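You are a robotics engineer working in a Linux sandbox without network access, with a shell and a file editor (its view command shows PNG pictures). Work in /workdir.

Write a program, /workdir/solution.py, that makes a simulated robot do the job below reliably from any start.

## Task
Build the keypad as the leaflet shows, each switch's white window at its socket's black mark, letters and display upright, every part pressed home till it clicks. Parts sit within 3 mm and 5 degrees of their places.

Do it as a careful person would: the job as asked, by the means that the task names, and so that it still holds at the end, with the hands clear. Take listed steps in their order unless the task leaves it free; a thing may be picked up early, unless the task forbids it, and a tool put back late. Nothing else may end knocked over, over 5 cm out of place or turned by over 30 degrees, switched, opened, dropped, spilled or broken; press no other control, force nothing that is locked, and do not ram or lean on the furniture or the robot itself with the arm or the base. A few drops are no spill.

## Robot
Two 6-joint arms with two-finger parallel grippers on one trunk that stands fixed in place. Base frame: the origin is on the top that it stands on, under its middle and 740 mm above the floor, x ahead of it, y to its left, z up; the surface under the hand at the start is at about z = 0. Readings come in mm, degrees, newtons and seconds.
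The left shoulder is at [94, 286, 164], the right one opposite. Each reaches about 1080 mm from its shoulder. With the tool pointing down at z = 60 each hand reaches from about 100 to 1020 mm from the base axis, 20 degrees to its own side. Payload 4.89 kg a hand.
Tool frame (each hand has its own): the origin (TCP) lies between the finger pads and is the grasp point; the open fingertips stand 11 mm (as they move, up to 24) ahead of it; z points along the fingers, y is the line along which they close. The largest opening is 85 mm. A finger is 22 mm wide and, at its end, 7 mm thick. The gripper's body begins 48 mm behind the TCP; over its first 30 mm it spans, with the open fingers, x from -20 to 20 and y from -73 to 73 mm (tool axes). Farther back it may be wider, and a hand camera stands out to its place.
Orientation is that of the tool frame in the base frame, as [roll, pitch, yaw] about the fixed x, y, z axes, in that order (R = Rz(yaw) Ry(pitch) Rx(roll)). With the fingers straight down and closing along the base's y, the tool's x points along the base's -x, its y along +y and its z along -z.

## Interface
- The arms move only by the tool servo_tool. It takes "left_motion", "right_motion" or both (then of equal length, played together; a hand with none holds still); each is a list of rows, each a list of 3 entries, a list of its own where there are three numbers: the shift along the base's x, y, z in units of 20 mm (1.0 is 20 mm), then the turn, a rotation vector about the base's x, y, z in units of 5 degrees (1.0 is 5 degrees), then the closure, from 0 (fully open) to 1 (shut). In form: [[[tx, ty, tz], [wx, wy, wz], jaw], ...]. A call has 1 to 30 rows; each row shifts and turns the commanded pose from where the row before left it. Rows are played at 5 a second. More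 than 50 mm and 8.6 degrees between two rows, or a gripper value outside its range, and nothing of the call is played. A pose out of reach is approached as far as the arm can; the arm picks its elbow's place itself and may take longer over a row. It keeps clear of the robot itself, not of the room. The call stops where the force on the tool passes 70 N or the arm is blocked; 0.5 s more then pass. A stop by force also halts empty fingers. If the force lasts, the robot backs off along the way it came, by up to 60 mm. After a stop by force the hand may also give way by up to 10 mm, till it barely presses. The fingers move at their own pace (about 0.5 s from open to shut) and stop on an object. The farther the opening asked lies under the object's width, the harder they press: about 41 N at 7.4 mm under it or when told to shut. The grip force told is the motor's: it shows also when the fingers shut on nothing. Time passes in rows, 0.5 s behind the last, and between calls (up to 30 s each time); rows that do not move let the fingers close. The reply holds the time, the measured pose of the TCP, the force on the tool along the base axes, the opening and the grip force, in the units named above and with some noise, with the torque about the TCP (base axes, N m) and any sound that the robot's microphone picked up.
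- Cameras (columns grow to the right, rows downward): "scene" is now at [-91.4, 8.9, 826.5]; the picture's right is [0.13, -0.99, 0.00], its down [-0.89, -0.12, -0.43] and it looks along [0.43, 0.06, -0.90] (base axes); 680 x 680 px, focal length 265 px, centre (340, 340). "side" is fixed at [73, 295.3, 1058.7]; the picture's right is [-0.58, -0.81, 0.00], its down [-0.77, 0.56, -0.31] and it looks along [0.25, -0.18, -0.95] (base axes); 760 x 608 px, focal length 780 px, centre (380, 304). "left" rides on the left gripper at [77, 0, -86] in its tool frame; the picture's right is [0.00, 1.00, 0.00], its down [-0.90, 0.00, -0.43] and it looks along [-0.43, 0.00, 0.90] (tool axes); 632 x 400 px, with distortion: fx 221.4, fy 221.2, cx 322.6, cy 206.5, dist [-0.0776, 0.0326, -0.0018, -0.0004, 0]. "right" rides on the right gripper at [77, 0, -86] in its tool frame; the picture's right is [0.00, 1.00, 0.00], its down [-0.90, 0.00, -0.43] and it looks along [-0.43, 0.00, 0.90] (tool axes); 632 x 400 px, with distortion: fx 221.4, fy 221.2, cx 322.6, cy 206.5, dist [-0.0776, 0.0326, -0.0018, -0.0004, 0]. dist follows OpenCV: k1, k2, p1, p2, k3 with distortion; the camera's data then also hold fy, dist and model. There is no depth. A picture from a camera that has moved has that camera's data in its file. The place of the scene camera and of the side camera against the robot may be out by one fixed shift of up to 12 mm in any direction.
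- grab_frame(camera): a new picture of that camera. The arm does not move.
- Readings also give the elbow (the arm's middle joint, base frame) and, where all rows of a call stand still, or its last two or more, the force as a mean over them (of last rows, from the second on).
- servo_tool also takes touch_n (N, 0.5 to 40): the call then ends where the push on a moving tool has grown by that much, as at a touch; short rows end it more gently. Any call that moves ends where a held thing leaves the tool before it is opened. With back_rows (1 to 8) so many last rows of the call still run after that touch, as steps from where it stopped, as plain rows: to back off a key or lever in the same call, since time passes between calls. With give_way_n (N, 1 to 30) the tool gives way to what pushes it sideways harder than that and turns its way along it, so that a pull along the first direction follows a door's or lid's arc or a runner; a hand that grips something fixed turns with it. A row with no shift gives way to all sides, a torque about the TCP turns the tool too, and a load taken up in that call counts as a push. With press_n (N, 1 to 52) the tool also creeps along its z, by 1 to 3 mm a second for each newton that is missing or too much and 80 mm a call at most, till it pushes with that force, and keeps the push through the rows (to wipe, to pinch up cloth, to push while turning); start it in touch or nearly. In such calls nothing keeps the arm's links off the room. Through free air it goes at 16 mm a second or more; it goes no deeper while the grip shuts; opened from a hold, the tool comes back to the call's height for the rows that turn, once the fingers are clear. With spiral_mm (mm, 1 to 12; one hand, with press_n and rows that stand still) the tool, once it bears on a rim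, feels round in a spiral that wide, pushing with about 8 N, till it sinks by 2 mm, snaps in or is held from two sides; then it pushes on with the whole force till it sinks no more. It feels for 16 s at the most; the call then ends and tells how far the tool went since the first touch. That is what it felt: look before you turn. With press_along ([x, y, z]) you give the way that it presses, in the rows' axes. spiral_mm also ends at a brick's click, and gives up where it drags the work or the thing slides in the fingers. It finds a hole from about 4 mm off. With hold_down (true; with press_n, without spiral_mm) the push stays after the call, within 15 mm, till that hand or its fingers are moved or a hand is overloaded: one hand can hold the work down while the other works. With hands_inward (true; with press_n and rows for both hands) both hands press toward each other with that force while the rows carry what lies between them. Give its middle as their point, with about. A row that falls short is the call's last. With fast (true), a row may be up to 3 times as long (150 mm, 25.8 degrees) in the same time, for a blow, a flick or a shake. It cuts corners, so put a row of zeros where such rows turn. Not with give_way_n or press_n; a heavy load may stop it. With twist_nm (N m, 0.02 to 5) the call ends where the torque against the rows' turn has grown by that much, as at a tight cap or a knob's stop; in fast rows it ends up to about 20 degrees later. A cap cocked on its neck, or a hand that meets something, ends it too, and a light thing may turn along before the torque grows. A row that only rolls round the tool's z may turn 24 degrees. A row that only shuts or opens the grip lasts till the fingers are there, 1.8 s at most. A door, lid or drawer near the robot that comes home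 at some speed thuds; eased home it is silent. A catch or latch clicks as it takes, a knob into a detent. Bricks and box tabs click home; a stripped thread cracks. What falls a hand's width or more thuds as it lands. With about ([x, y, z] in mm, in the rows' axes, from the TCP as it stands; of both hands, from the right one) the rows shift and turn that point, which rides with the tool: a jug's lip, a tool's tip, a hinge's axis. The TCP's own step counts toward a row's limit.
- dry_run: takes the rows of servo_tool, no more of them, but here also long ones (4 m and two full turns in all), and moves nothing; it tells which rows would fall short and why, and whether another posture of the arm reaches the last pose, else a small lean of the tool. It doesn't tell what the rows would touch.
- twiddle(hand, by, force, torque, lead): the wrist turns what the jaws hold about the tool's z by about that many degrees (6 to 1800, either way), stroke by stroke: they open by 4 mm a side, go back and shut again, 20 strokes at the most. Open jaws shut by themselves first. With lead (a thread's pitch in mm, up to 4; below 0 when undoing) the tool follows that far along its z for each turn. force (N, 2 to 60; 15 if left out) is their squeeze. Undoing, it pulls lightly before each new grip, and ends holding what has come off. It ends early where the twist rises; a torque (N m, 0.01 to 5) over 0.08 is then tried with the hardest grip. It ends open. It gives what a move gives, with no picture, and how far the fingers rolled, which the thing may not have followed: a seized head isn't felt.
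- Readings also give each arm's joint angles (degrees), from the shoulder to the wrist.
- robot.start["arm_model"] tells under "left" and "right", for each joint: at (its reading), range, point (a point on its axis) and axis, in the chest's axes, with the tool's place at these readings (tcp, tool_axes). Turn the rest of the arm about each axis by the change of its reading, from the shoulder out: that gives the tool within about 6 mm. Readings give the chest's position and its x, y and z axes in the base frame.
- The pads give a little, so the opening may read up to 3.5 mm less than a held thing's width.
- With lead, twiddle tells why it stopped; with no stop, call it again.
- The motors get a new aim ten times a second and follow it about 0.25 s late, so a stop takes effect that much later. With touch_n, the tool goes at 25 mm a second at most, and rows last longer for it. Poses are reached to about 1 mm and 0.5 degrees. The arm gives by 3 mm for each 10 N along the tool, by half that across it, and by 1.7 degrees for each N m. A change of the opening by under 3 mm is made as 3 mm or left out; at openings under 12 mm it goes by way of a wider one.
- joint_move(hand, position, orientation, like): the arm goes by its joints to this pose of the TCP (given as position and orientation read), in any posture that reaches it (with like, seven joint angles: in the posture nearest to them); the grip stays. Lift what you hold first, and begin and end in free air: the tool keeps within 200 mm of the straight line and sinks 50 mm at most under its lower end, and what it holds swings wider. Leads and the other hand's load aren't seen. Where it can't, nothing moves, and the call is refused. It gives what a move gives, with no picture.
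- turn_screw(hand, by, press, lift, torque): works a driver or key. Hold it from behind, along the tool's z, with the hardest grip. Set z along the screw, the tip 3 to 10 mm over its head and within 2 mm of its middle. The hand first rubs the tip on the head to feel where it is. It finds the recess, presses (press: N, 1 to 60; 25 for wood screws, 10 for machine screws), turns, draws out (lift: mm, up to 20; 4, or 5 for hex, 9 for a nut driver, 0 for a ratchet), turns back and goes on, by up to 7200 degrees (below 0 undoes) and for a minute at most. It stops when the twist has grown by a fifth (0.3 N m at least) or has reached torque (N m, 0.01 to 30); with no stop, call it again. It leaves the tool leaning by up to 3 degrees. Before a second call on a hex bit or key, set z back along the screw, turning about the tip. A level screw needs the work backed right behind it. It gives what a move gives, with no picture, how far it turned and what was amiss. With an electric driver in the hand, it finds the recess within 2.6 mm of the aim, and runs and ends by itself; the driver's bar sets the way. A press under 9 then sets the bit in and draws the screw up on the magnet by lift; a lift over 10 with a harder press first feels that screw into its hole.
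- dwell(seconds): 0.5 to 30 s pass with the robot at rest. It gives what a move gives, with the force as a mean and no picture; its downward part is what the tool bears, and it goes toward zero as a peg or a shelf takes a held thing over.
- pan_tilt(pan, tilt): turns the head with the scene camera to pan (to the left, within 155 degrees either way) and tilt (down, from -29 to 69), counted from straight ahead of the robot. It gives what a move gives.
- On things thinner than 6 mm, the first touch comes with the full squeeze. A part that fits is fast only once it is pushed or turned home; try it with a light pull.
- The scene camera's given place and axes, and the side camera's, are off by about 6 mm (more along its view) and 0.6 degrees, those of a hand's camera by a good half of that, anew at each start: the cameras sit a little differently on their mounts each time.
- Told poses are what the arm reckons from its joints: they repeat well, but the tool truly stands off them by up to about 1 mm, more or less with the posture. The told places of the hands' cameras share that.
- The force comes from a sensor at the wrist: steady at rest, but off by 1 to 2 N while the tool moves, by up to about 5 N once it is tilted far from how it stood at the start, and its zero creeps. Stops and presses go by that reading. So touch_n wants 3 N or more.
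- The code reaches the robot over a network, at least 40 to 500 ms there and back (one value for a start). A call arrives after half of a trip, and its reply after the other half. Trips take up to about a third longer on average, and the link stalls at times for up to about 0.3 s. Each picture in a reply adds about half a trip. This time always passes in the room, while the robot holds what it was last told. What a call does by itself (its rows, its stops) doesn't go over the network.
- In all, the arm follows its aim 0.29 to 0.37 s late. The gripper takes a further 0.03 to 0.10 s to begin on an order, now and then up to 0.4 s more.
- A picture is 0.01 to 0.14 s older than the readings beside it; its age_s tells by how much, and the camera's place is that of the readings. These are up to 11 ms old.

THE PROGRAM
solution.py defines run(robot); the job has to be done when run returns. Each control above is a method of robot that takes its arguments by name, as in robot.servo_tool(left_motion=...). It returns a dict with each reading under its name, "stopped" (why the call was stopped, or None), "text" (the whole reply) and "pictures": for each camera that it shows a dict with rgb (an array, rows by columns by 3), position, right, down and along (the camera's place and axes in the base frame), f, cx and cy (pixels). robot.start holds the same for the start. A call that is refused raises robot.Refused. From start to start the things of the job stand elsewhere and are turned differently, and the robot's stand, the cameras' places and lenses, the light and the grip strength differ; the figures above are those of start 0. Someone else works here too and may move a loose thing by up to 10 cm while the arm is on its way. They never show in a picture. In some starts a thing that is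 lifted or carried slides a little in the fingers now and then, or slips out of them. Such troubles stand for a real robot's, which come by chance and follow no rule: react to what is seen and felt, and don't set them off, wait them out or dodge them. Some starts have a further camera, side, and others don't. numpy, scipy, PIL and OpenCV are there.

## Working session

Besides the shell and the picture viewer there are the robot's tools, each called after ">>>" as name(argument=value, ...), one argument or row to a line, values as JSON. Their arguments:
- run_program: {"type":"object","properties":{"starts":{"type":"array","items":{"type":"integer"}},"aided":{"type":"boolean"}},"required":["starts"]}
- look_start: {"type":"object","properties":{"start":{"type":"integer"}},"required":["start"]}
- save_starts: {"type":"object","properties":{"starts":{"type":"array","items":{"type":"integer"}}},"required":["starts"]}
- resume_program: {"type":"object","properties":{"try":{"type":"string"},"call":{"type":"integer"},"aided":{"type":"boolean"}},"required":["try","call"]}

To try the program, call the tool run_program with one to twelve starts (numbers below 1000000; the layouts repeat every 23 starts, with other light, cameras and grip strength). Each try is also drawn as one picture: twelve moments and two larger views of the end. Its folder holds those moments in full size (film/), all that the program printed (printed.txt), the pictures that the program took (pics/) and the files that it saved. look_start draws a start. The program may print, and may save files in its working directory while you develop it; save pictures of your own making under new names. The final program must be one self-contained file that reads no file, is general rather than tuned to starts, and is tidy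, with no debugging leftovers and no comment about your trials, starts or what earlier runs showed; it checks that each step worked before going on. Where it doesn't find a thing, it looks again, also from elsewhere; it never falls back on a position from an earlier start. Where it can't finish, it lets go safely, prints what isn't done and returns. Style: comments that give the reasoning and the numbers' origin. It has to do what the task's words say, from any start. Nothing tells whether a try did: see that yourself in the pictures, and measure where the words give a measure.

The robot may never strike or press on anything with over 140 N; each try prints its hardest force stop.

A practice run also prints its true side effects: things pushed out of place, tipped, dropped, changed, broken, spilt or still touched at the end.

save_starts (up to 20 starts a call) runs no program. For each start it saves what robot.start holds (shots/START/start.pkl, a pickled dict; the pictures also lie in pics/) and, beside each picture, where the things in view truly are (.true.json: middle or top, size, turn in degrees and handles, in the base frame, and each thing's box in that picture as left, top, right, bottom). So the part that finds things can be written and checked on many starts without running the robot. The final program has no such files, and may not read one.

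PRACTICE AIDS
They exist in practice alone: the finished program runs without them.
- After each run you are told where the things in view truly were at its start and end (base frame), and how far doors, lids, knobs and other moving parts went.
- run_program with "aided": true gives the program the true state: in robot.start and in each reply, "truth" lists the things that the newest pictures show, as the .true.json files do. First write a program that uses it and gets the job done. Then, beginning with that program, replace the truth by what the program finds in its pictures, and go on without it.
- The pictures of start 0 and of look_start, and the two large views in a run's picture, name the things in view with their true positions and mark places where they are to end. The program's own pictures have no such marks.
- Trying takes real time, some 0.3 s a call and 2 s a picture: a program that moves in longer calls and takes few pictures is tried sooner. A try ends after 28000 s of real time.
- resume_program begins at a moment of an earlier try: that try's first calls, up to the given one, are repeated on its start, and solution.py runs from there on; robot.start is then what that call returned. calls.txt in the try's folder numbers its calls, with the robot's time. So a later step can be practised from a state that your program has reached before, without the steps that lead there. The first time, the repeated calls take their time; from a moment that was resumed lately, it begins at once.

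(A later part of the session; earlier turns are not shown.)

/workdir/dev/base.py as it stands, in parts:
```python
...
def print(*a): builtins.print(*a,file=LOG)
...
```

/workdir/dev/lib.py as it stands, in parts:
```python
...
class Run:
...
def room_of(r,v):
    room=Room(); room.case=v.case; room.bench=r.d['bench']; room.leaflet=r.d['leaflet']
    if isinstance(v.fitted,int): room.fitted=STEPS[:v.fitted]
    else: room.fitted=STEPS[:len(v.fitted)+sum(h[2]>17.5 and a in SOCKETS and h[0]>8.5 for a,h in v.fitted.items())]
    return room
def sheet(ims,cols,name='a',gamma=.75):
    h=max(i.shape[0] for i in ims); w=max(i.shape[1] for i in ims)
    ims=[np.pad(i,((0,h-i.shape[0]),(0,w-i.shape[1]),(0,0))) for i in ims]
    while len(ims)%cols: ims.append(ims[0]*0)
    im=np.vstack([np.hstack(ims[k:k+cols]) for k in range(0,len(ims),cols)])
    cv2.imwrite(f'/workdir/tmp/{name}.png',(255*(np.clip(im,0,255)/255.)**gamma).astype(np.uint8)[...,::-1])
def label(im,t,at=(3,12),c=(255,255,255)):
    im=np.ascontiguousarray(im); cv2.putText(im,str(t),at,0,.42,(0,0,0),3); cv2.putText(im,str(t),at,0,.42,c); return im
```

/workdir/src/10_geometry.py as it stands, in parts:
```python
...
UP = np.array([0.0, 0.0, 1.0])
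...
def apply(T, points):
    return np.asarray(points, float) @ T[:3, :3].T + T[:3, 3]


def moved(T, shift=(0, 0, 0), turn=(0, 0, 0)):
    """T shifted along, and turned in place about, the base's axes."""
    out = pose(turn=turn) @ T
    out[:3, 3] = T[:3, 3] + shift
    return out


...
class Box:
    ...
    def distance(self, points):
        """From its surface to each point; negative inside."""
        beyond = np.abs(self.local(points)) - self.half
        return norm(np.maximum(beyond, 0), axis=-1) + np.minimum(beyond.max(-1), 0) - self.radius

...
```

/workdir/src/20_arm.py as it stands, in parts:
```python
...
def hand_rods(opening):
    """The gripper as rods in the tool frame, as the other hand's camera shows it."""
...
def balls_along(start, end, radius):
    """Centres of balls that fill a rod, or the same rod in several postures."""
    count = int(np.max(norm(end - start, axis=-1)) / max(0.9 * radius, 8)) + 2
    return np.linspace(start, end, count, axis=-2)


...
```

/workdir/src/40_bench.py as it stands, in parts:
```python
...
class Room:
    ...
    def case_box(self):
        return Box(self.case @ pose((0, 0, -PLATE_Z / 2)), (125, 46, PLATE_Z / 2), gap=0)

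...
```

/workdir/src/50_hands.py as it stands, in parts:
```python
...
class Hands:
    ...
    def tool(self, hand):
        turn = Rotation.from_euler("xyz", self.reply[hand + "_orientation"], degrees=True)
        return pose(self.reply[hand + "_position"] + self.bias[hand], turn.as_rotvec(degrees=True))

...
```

```bash
cd /workdir; grep -n "GAVEUP\|CRASH\|STOPPED" runs/024_*/log.txt | cut -c1-150; grep -h "^real" runs/024_*/log.txt; for f in runs/024_*/log.txt; do echo -n "${f:14:3}: "; awk '/^== /{s=$3" "$4; n[s]++; if(n[s]==1) o[++k]=s} /TESTDROP/{d[s]=1} /  seen /{for(i=1;i<=NF;i++) if($i=="tilt") t=$(i+1)} /  grasp /{if(d[s]) tl[s]=tl[s]" "int(t)} END{for(j=1;j<=k;j++) if(d[o[j]]) printf "%s:%s; ", o[j], tl[o[j]]; print ""}' $f; done
```

```text
runs/024_start139/log.txt:684:GAVEUP the display was not found
runs/024_start139/log.txt:1022:GAVEUP the orange cap could not be fitted
runs/024_start139/log.txt:1224:GAVEUP the right knob could not be fitted
runs/024_start143/log.txt:561:GAVEUP the display could not be fitted
runs/024_start143/log.txt:782:GAVEUP the pink cap could not be fitted
runs/024_start143/log.txt:847:GAVEUP the yellow cap could not be fitted
runs/024_start143/log.txt:912:GAVEUP the green cap could not be fitted
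runs/024_start144/log.txt:577:GAVEUP the display was not found
runs/024_start146/log.txt:591:GAVEUP the display was not found
real 4185.15 cpu 772.39
real 2731.5 cpu 369.48
real 2997.29 cpu 372.1
real 2561.52 cpu 324.12
real 3842.55 cpu 569.15
real 3700.31 cpu 591.67
real 2878.84 cpu 399.37
real 3170.69 cpu 466.8
139: purple switch: 135 0 174 76 0; orange switch: 89 77 0; display t:; orange cap:; purple cap: 1; left knob: 1; 
140: red switch: 149 99 31 0; yellow switch: 99 32; display t: 2; pink cap: 179 93 1; yellow cap: 179 94 1; orange cap: 0; purple cap: 179 95 0; left knob: 0; 
141: yellow switch: 95 30; purple switch: 116 96 32 1; display t: 3; blue cap: 178 97 1; white cap: 4; yellow cap: 96 1; right knob: 92 88 1; 
142: orange switch: 96 32; display t: 1; blue cap: 179 95 1; white cap: 92 98 2; pink cap: 0; yellow cap: 177 93 0; orange cap: 0; 
143: purple switch: 76 2; teal switch: 143 100 32 0; pink switch: 162 96 31; display t:; blue cap: 178 94 1; red cap: 178 95 3; orange cap: 179 95 1; purple cap: 179 96 0; left knob: 1; right knob: 0; 
144: display t:; blue cap: 95 96 1; white cap: 179 93 0; pink cap: 1; green cap: 179 96 1; orange cap: 179 94 0; purple cap: 96 0; left knob: 1; right knob: 88 90 0; 
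145: blue switch: 86 97 31 0; display t: 1; blue cap: 1; yellow cap: 94 94 1; red cap: 177 96 2; orange cap: 178 93 0; purple cap: 3 1; right knob: 1 1; 
146: yellow switch: 94 75 0; blue switch: 86 1; pink switch: 97 98 30 31; display t:; blue cap: 1; red cap: 3; purple cap: 96 0; right knob: 1; 
```

```bash
cd /workdir; a=$(grep -n "== the red switch" runs/024_start139/log.txt | head -1 | cut -d: -f1); sed -n ${a},$((a+44))p runs/024_start139/log.txt | grep -v "^  pic" | cut -c1-150; grep -n "calibrated" runs/024_start139/log.txt
```

```text
== the red switch t 207.0
   gone red [348.2 218.3   9. ]
  seen red switch [298.  161.4   9.1] yaw -151.5 tilt 97.99 un 0.05 lead 1.38 size 17.24
  grasp left [ 26. 324.  31.  -0.  90.  60.] width 15.8 rest 77.0
  pre [-0.4 -0.5  0. ] [ 0.  -0.  -1.9] un 0.11
SETBACK a finger met something
== the red switch t 272.0
  seen red switch [298.  161.6   9.7] yaw -146.77 tilt 101.77 un 0.06 lead 2.59 size 17.19
  grasp left [  27.  323.   32.    0.   90. -121.] width 15.64 rest 77.0
  pre [ 0.4 -0.1  0. ] [-0.   0.   0.2] un 0.05
SETBACK a finger met something
== the red switch t 317.2
  seen red switch [298.1 161.2   8.9] yaw -147.91 tilt 99.02 un 0.05 lead 1.0 size 17.27
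  grasp left [  35.  320.   33.   -5.  103. -112.] width 15.64 rest 77.0
  pre [-0.   0.2  0. ] [-0.   0.   0.2] un 0.04
SETBACK a finger met something
== the red switch t 357.5
  seen red switch [298.  161.1   8.5] yaw -158.66 tilt 98.37 un 0.05 lead 1.0 size 17.44
  grasp left [ 36. 322.  33.  -5. 103.  70.] width 16.13 rest 77.0
  pre [ 0.2 -0.1  0. ] [-0.  -0.  -2.2] un 0.06
SETBACK a finger met something
== the red switch t 400.6
  seen red switch [298.4 161.3   9.3] yaw -150.51 tilt 100.15 un 0.05 lead 0.92 size 17.37
  grasp left [ 26. 324.  27.   0.  90. 148.] width 18.64 rest 100.15
  pre [-0.2 -0.   0. ] [0. 0. 2.] un 0.04
  at [-0.7 -0.2  1.1] [ 0.1 -0.   0.2] [-0.1 -0.1  0.5]
  width 17.9 40.2 [-0.2  0.6 -0.2]
12:left calibrated [345.   13.8  22.3] 92.69 0.99 [0.6 1.7 3.3] [ 0.3 -0.2  0.2]
29:right calibrated [344.8  13.9  22.3] 92.72 1.0 [3.  1.7 9.3] [-0.  -0.4  0.2]
```

```bash
cd /workdir; L=runs/024_start139/log.txt; a=$(grep -n "== the red switch" $L | head -1 | cut -d: -f1); sed -n ${a},$((a+14))p $L | grep "pic" | tr '\n' ' '; echo; grep -n -A12 "TESTDROP the orange cap" $L | cut -c1-150;  sed -n 1012,1022p $L | cut -c1-150; grep -n -m2 -A8 "== the right knob" $L | cut -c1-150; L=runs/024_start143/log.txt; grep -A42 "TESTDROP the display" $L | cut -c1-210
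```

```text
  pic 29 left call 115   pic 30 left call 119   pic 31 left call 123   pic 32 left call 128   pic 33 left call 133   pic 34 left call 140   pic 35 left call 144 
944:TESTDROP the orange cap [296.2 -32.2 102.3] 36.0
945-SETBACK test drop
946-== the orange cap t 3765.2
947-  pic 360 left call 1921
948-  pic 361 left call 1924
949-  pic 362 left call 1927
950-  seen orange cap [342.9 -20.4  33.9] yaw -29.03 tilt 178.35 un 0.03 lead 2.07 size 19.06
951-SETBACK the fingers have no room round it
952-== the orange cap t 3791.3
953-  pic 363 left call 1932
954-  pic 364 left call 1935
955-  seen orange cap [343.  -20.5  33.8] yaw -119.52 tilt 177.98 un 0.02 lead 2.59 size 19.04
956-SETBACK the fingers have no room round it
== the orange cap t 4011.9
  pic 387 left call 2028
  pic 388 left call 2031
  seen orange cap [343.2 -20.4  33.8] yaw -29.19 tilt 178.77 un 0.03 lead 2.21 size 19.06
SETBACK the fingers have no room round it
== the orange cap t 4029.5
  pic 389 left call 2036
  pic 390 left call 2039
  seen orange cap [343.  -20.6  33.7] yaw -29.32 tilt 178.51 un 0.02 lead 2.46 size 19.07
SETBACK the fingers have no room round it
GAVEUP the orange cap could not be fitted
1143:== the right knob t 4419.8
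1144-  pic 420 right call 2247
1145-  pic 421 right call 2250
1146-  pic 422 right call 2255
1147-  seen yellow knob [336.5 -47.8  33.1] yaw -7.54 tilt 90.3 un 0.04 lead 0.3 size 20.85
1148-SETBACK the fingers have no room round it
1149:== the right knob t 4447.7
1150-  pic 423 right call 2260
1151-  pic 424 right call 2263
1152-  seen yellow knob [336.2 -48.   33.1] yaw -15.84 tilt 88.99 un 0.04 lead 0.29 size 21.61
1153-SETBACK the fingers have no room round it
1154-== the right knob t 4468.3
1155-  pic 425 right call 2268
1156-  pic 426 right call 2271
1157-  seen yellow knob [336.3 -47.9  32.8] yaw 175.7 tilt 89.34 un 0.03 lead 0.48 size 21.67
TESTDROP the display [209.7  37.2  88. ] 37.41
SETBACK test drop
== the display t 1663.7
  pic 151 right call 866
  not at home 0.0
  pic 152 right call 869
  pic 153 right call 872
  pic 154 right call 875
  pic 155 right call 878
  pic 156 right call 881
  pic 157 left call 886
  pic 158 left call 889
  pic 159 left call 892
  pic 160 right call 900
  pic 161 right call 904
  pic 162 right call 907
  pic 163 right call 910
  pic 164 right call 914
  pic 165 right call 918
  pic 166 left call 926
    no route left [  95.  667.  263.  -30.  109. -150.] [  -0.  552.  186.  -12.  100. -141.] [10.9 19.5]
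  pic 167 left call 932
  pic 168 left call 936
  pic 169 left call 939
  pic 170 left call 942
  pic 171 left call 945
  pic 172 right call 953
  pic 173 right call 958
  pic 174 right call 961
  pic 175 right call 964
  pic 176 left call 971
    no route left [  88.  676.  186.  -13.   97. -153.] [ 88. 269. 157.  34.  97. -10.] [ 5.4 24.6]
    no route left [  88.  676.  186.  -13.   97. -153.] [105. 289. 157.  34.  99. -12.] [ 5.4 45.3]
    no route left [  88.  676.  186.  -13.   97. -153.] [121. 301. 157.  34. 101. -16.] [ 5.4 59.4]
    no route left [  88.  676.  186.  -13.   97. -153.] [106. 305. 197.  34.  98. -12.] [ 5.4 60.7]
    no route left [  88.  676.  186.  -13.   97. -153.] [136. 305. 157.  33. 103. -20.] [ 5.4 66.7]
    no route left [  88.  676.  186.  -13.   97. -153.] [122. 317. 197.  34. 100. -15.] [ 5.4 74.6]
  pic 177 right call 981
  pic 178 right call 985
   gone teal [177.6  33.4  31.3]
  pic 179 right call 989
  pic 180 right call 992
  pic 181 left call 999
```

```bash
cd /workdir/dev; L=../runs/024_start143/log.txt; sed -n '/TESTDROP the display/,/GAVEUP the display/p' $L | tail -n +43 | grep -v "^  pic" | cut -c1-150 | awk '!s[$0]++' | head -24; echo ...; grep -B12 -A14 -m1 "SETBACK the left arm did not get" $L | cut -c1-170; python - <<'E'
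from lib import *
ims=[]
r=Run('024_start139')
for i in (34,361,422): ims.append(label(r[i].rgb.copy(),f'139:{i}'))
r=Run('024_start144'); L=open(r.dir+'/log.txt').read().split('TESTDROP the display')[1]; i=int(L.split('pic ')[1].split()[0]); ims.append(label(r[i+1].rgb.copy(),f'144:{i+1}'))
sheet(ims,2)
E
```

```text
    no route left [  87.  723.  297.  -15.   92. -173.] [  99.  347.  186.   -3.  105. -101.] [17.6  2.9]
    no route left [  87.  723.  297.  -15.   92. -173.] [  97.  304.  228.   -8.  102. -124.] [17.6  8.1]
    dry run: 23 right hand would fall short: row 2, 3, 4 (row 2: the arm would meet the other arm; short by 69.0 mm and 9.0 degrees; another posture o
SETBACK the right arm has no clear way
== the display t 2165.3
== the display t 2169.2
== the display t 2173.2
== the display t 2177.2
== the display t 2181.3
== the display t 2185.3
== the display t 2189.3
== the display t 2193.5
== the display t 2197.4
== the display t 2201.4
== the display t 2205.3
== the display t 2209.3
== the display t 2213.3
== the display t 2217.2
GAVEUP the display could not be fitted
...
  seen pink cap [446.1  15.    0.4] yaw -164.95 tilt 2.03 un 0.04 lead 0.57 size 20.1
  grasp left [ 33. 542.  27.  -0.  90.  48.] width 18.0 rest None
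  pic 221 left call 1284
  pre [-0.2 -0.   0. ] [0.  0.  0.8] un 0.02
  at [0.1 0.3 0.3] [-0.   0.4  0.4] [0.2 1.1 1.3]
  width 17.3 36.7 [0.2 1.1 1.3]
  pic 222 left call 1291
  hold [ 0.2 -0.  -0. ] 17.3 un 0.06
  pic 223 left call 1294
  hold [ 0.2 -0.   0. ] 17.3 un 0.04
      ! 1297 ['stopped in row 12 (left hand): the held thing left the tool; the commanded pose is now the measured one']
    stop: stopped in row 12 (left hand): the held thing left the tool; the commanded pose is now the measured one []
SETBACK the left arm did not get there (stopped in row 12 (left hand): the held thing left the tool; the commanded pose is now the measured one)
      ! 1298 ['heard: thud']
== the pink cap t 2603.3
  pic 224 left call 1302
  not at home 0.0
  pic 225 left call 1305
  pic 226 left call 1308
  pic 227 left call 1311
  pic 228 left call 1314
  pic 229 left call 1317
  pic 230 left call 1320
  pic 231 left call 1323
  pic 232 left call 1326
  pic 233 right call 1331
  pic 234 right call 1334
```

View /workdir/tmp/a.png

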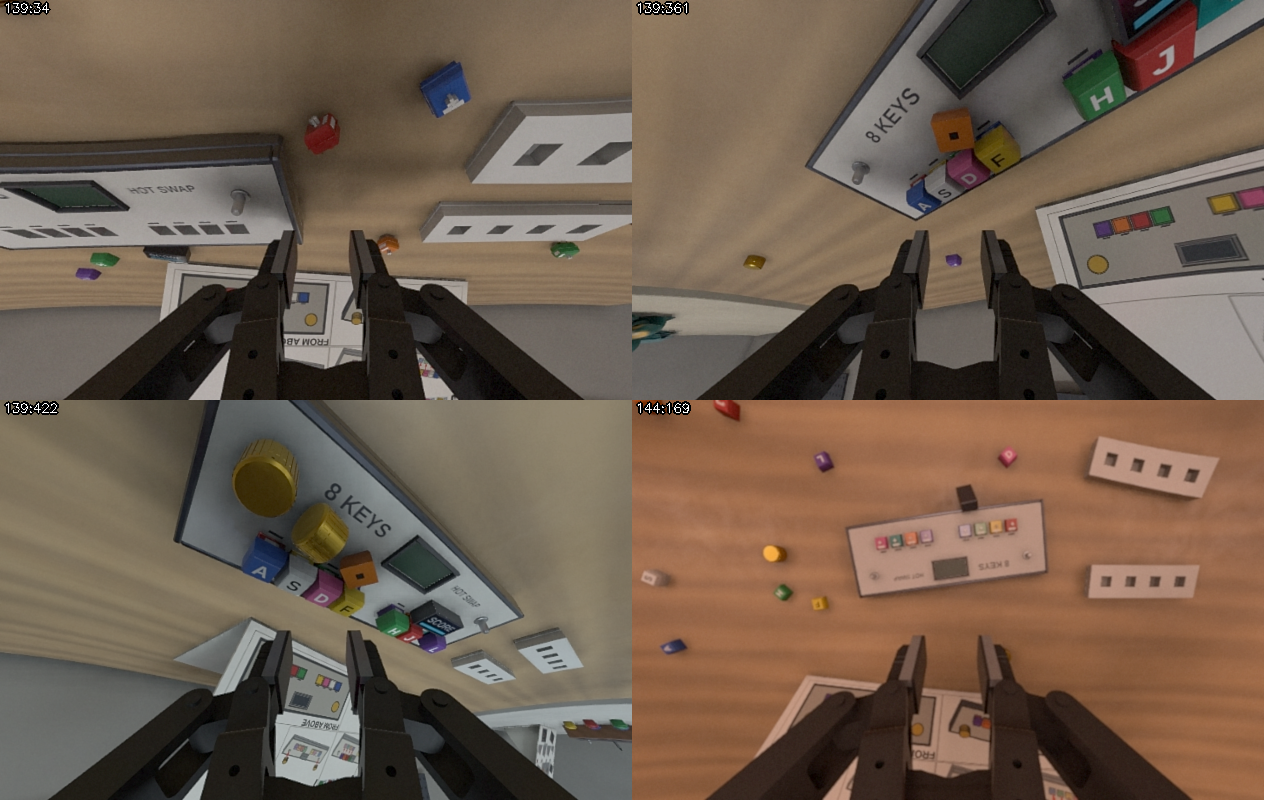

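```bash
cd /workdir/dev; cat > t9.py <<'E'
from lib import *
import re,os
for d in sorted(glob.glob('/workdir/runs/02[134]_*')):
    L=open(d+'/log.txt').read().splitlines(); r=None
    for k,l in enumerate(L):
        if l.startswith('== '): step=l[7:].split(' t ')[0]
        if l.startswith('SETBACK') and ('left the tool' in l or 'slipped' in l):
            r=r or Run(os.path.basename(d))
            pics=[(j,int(x.split()[1])) for j,x in enumerate(L) if x.startswith('  pic')]
            a=[i for j,i in pics if j<k][-1]; b=[i for j,i in pics if j>k]
            w=[x for x in L[:k] if x.startswith('  width')][-1].split()[1:3]
            g=[x for x in L[:k] if x.startswith('  grasp')][-1].split()[-1]
            Ta=r.d['views'][a]['truth']; tool=r.d['views'][a]['tool']
            held=min(Ta,key=lambda t:norm(np.array(t['centre'])-tool[:3,3]))
            new=None
            for i in b[:30]:
                for t in r.d['views'][i]['truth']:
                    if t['name']==held['name'] and all(norm(np.array(t['centre'])-u['centre'])>3 for j in range(max(1,a-40),a+1) for u in r.d['views'][j]['truth'] or [] if u['name']==t['name'] and u['centre'][2]<36): new=new or t
            row=re.search(r'row (\d+)',l)
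            print(d[-12:],step,w,g,'from',held['centre'],'row',row and row[1],'case',r.d['views'][a]['case'][:2,3].round(),'->',new and (new['centre'],new['tilt']))
E
python t9.py; python - <<'E'
from lib import *
r=Run('024_start139'); print(r.d['views'][34]['truth'][0])
for i,n,F in r.d['dbg'][:5]:
    v=r[i]; tool=moved(v.tool,-40*UP); room=room_of(r,v)
    rods=hand_rods(v.width); print(i, min(((room.case_box().distance(apply(tool,balls_along(a,b,q)))-q).min().round(1),k) for k,(a,b,q) in enumerate(rods)), apply(inv(v.case),tool[:3,3]))
E
```

```text
021_start104 pink switch ['14.3', '36.0'] None from [278.0, 237.0, 53.0] row 18 case [183. -50.] -> ([240.0, 104.0, 8.0], 101)
/021_start79 pink cap ['17.0', '30.6'] None from [526.0, -400.0, 47.0] row 21 case [140.  21.] -> ([161.0, -21.0, 35.0], 0)
023_start116 blue switch ['14.4', '44.0'] None from [269.0, 207.0, 48.0] row 15 case [345.  14.] -> ([361.0, 77.0, 26.0], 81)
023_start116 pink switch ['13.9', '43.5'] None from [224.0, 150.0, 49.0] row 8 case [346.  14.] -> ([315.0, 149.0, 8.0], 101)
023_start119 green switch ['14.4', '43.3'] None from [351.0, -125.0, 49.0] row 8 case [284. 169.] -> ([422.0, 4.0, 8.0], 77)
023_start127 white cap ['17.1', '36.6'] None from [251.0, -155.0, 74.0] row 10 case [221. -98.] -> ([403.0, -271.0, 6.0], 180)
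023_start134 red switch ['14.4', '38.5'] None from [510.0, 39.0, 49.0] row 5 case [247. -69.] -> ([413.0, -79.0, 8.0], 101)
023_start134 pink switch ['14.4', '38.9'] None from [168.0, -49.0, 64.0] row None case [248. -68.] -> ([167.0, -49.0, 26.0], 22)
023_start137 teal switch ['14.4', '44.3'] None from [219.0, 118.0, 49.0] row 10 case [354. -30.] -> ([335.0, -111.0, 26.0], 94)
024_start141 orange cap ['17.2', '41.5'] None from [295.0, 20.0, 34.0] row 14 case [214.   3.] -> None
024_start143 pink cap ['17.3', '36.7'] None from [446.0, 14.0, 45.0] row 12 case [220.  15.] -> ([-340.0, -63.0, -734.0], 0)
024_start144 pink switch ['14.3', '39.1'] None from [476.0, 374.0, 49.0] row 11 case [338.  53.] -> ([478.0, 249.0, 8.0], 101)
024_start144 pink switch ['14.3', '38.2'] None from [475.0, 376.0, 49.0] row 5 case [338.  53.] -> ([434.0, 324.0, 8.0], 101)
024_start144 pink switch ['14.3', '40.0'] None from [475.0, 375.0, 49.0] row 1 case [338.  53.] -> ([470.0, 375.0, 8.0], 32)
024_start145 red switch ['14.5', '38.9'] None from [424.0, 208.0, 48.0] row 14 case [228.  91.] -> ([272.0, 119.0, 30.0], 77)
024_start145 green switch ['14.5', '40.8'] None from [471.0, 422.0, 49.0] row 6 case [228.  91.] -> ([555.0, 510.0, 8.0], 101)
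{'name': 'keypad case', 'centre': [345.0, 14.0, 18.0], 'size': [250.0, 92.0, 35.0], 'yaw': 93.0, 'tilt': 0, 'foot_top_z': [0.0, 35.0]}
33 (np.float64(0.5), 8) [147.01  44.16   9.82]
36 (np.float64(0.5), 12) [142.96  51.35   9.64]
39 (np.float64(0.3), 10) [145.25  45.35  10.72]
42 (np.float64(-0.1), 8) [144.62  45.47  11.42]
45 (np.float64(8.9), 10) [145.29  47.01   5.41]
```

```bash
cd /workdir; L=runs/024_start143/log.txt; n=$(grep -n "SETBACK the right arm has no clear way" $L | head -1 | cut -d: -f1); sed -n $((n-9)),$((n+6))p $L | cut -c1-330; echo ...; n=$(grep -n "SETBACK the left arm has no clear way" $L | head -1 | cut -d: -f1); sed -n $((n-6)),$((n+5))p $L | cut -c1-330; echo; for f in runs/021_*/log.txt; do awk '/^== /{k=$4} /  grasp /{r=$NF} /^  width/{if(r=="None"&&k=="switch"){w=$2; on=1; h=""}} /^  hold/{if(on) h=$(NF-2)} /^   case/{if(on){printf "%s>%s ", w, h; on=0}}' $f; done | tr ' ' '\n' | sort | uniq -c | awk '{printf "%s x%s, ", $2, $1}'
```

```text
  pic 181 left call 999
  pic 182 right call 1008
  pic 183 left call 1017
    no route left [  87.  723.  297.  -15.   92. -173.] [  99.  347.  186.   -3.  105. -101.] [17.6  2.9]
    no route left [  87.  723.  297.  -15.   92. -173.] [  97.  304.  228.   -8.  102. -124.] [17.6  8.1]
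  pic 184 left call 1021
  pic 185 right call 1030
    dry run: 23 right hand would fall short: row 2, 3, 4 (row 2: the arm would meet the other arm; short by 69.0 mm and 9.0 degrees; another posture of the arm reaches the last pose) [-145.  380.  330.    0.   90.    0.] [235.3]
    dry run: 23 right hand would fall short: row 2, 3, 4 (row 2: the arm would meet the other arm; short by 69.0 mm and 9.0 degrees; another posture of the arm reaches the last pose) [-145.  380.  330.    0.   90.    0.] [235.3]
SETBACK the right arm has no clear way
== the display t 2165.3
    dry run: 23 right hand would fall short: row 2, 3, 4 (row 2: the arm would meet the other arm; short by 69.0 mm and 9.0 degrees; another posture of the arm reaches the last pose) [-145.  380.  330.    0.   90.    0.] [235.3]
    dry run: 23 right hand would fall short: row 2, 3, 4 (row 2: the arm would meet the other arm; short by 69.0 mm and 9.0 degrees; another posture of the arm reaches the last pose) [-145.  380.  330.    0.   90.    0.] [235.3]
SETBACK the right arm has no clear way
== the display t 2169.2
    dry run: 23 right hand would fall short: row 2, 3, 4 (row 2: the arm would meet the other arm; short by 69.0 mm and 9.0 degrees; another posture of the arm reaches the last pose) [-145.  380.  330.    0.   90.    0.] [235.3]
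...
  pic 251 left call 1427
  pic 252 left call 1432
  pic 253 right call 1440
  pic 254 left call 1449
    dry run: 23 left hand would fall short: row 2, 3, 4 (row 2: the arm would meet the other arm; short by 69.0 mm and 9.0 degrees; another posture of the arm reaches the last pose) [-145.  380.  330.    0.   90.    0.] [235.3]
    dry run: 23 left hand would fall short: row 2, 3, 4 (row 2: the arm would meet the other arm; short by 69.0 mm and 9.0 degrees; another posture of the arm reaches the last pose) [-145.  380.  330.    0.   90.    0.] [235.3]
SETBACK the left arm has no clear way
== the pink cap t 3014.8
    dry run: 23 left hand would fall short: row 2, 3, 4 (row 2: the arm would meet the other arm; short by 69.0 mm and 9.0 degrees; another posture of the arm reaches the last pose) [-145.  380.  330.    0.   90.    0.] [235.3]
    dry run: 23 left hand would fall short: row 2, 3, 4 (row 2: the arm would meet the other arm; short by 69.0 mm and 9.0 degrees; another posture of the arm reaches the last pose) [-145.  380.  330.    0.   90.    0.] [235.3]
SETBACK the left arm has no clear way
== the pink cap t 3018.7

14.3>14.3 x7, 14.4>14.4 x61, 14.5>14.5 x10, 15.2>14.4 x1, 15.2>15.2 x3, 15.3>15.3 x1, 15.4>14.4 x1, 15.4>15.4 x4, 15.7>15.7 x2, 
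```

```bash
cd /workdir; ls; wc -l src/*.py; cat dev/build.sh
```

```text
dev
pics
runs
shots
solution.py
src
start0
tmp
     4 src/05_dev.py
   114 src/10_geometry.py
   137 src/20_arm.py
   128 src/30_view.py
   148 src/40_bench.py
   254 src/50_hands.py
   133 src/60_parts.py
   376 src/65_find.py
   267 src/70_scout.py
   147 src/80_grasp.py
   368 src/90_job.py
  2076 total
#!/bin/bash
cd /workdir; cat src/*.py dev/wrap.py > solution.py; python -m pyflakes solution.py 2>/dev/null; python -c "import ast;ast.parse(open('solution.py').read())"
```

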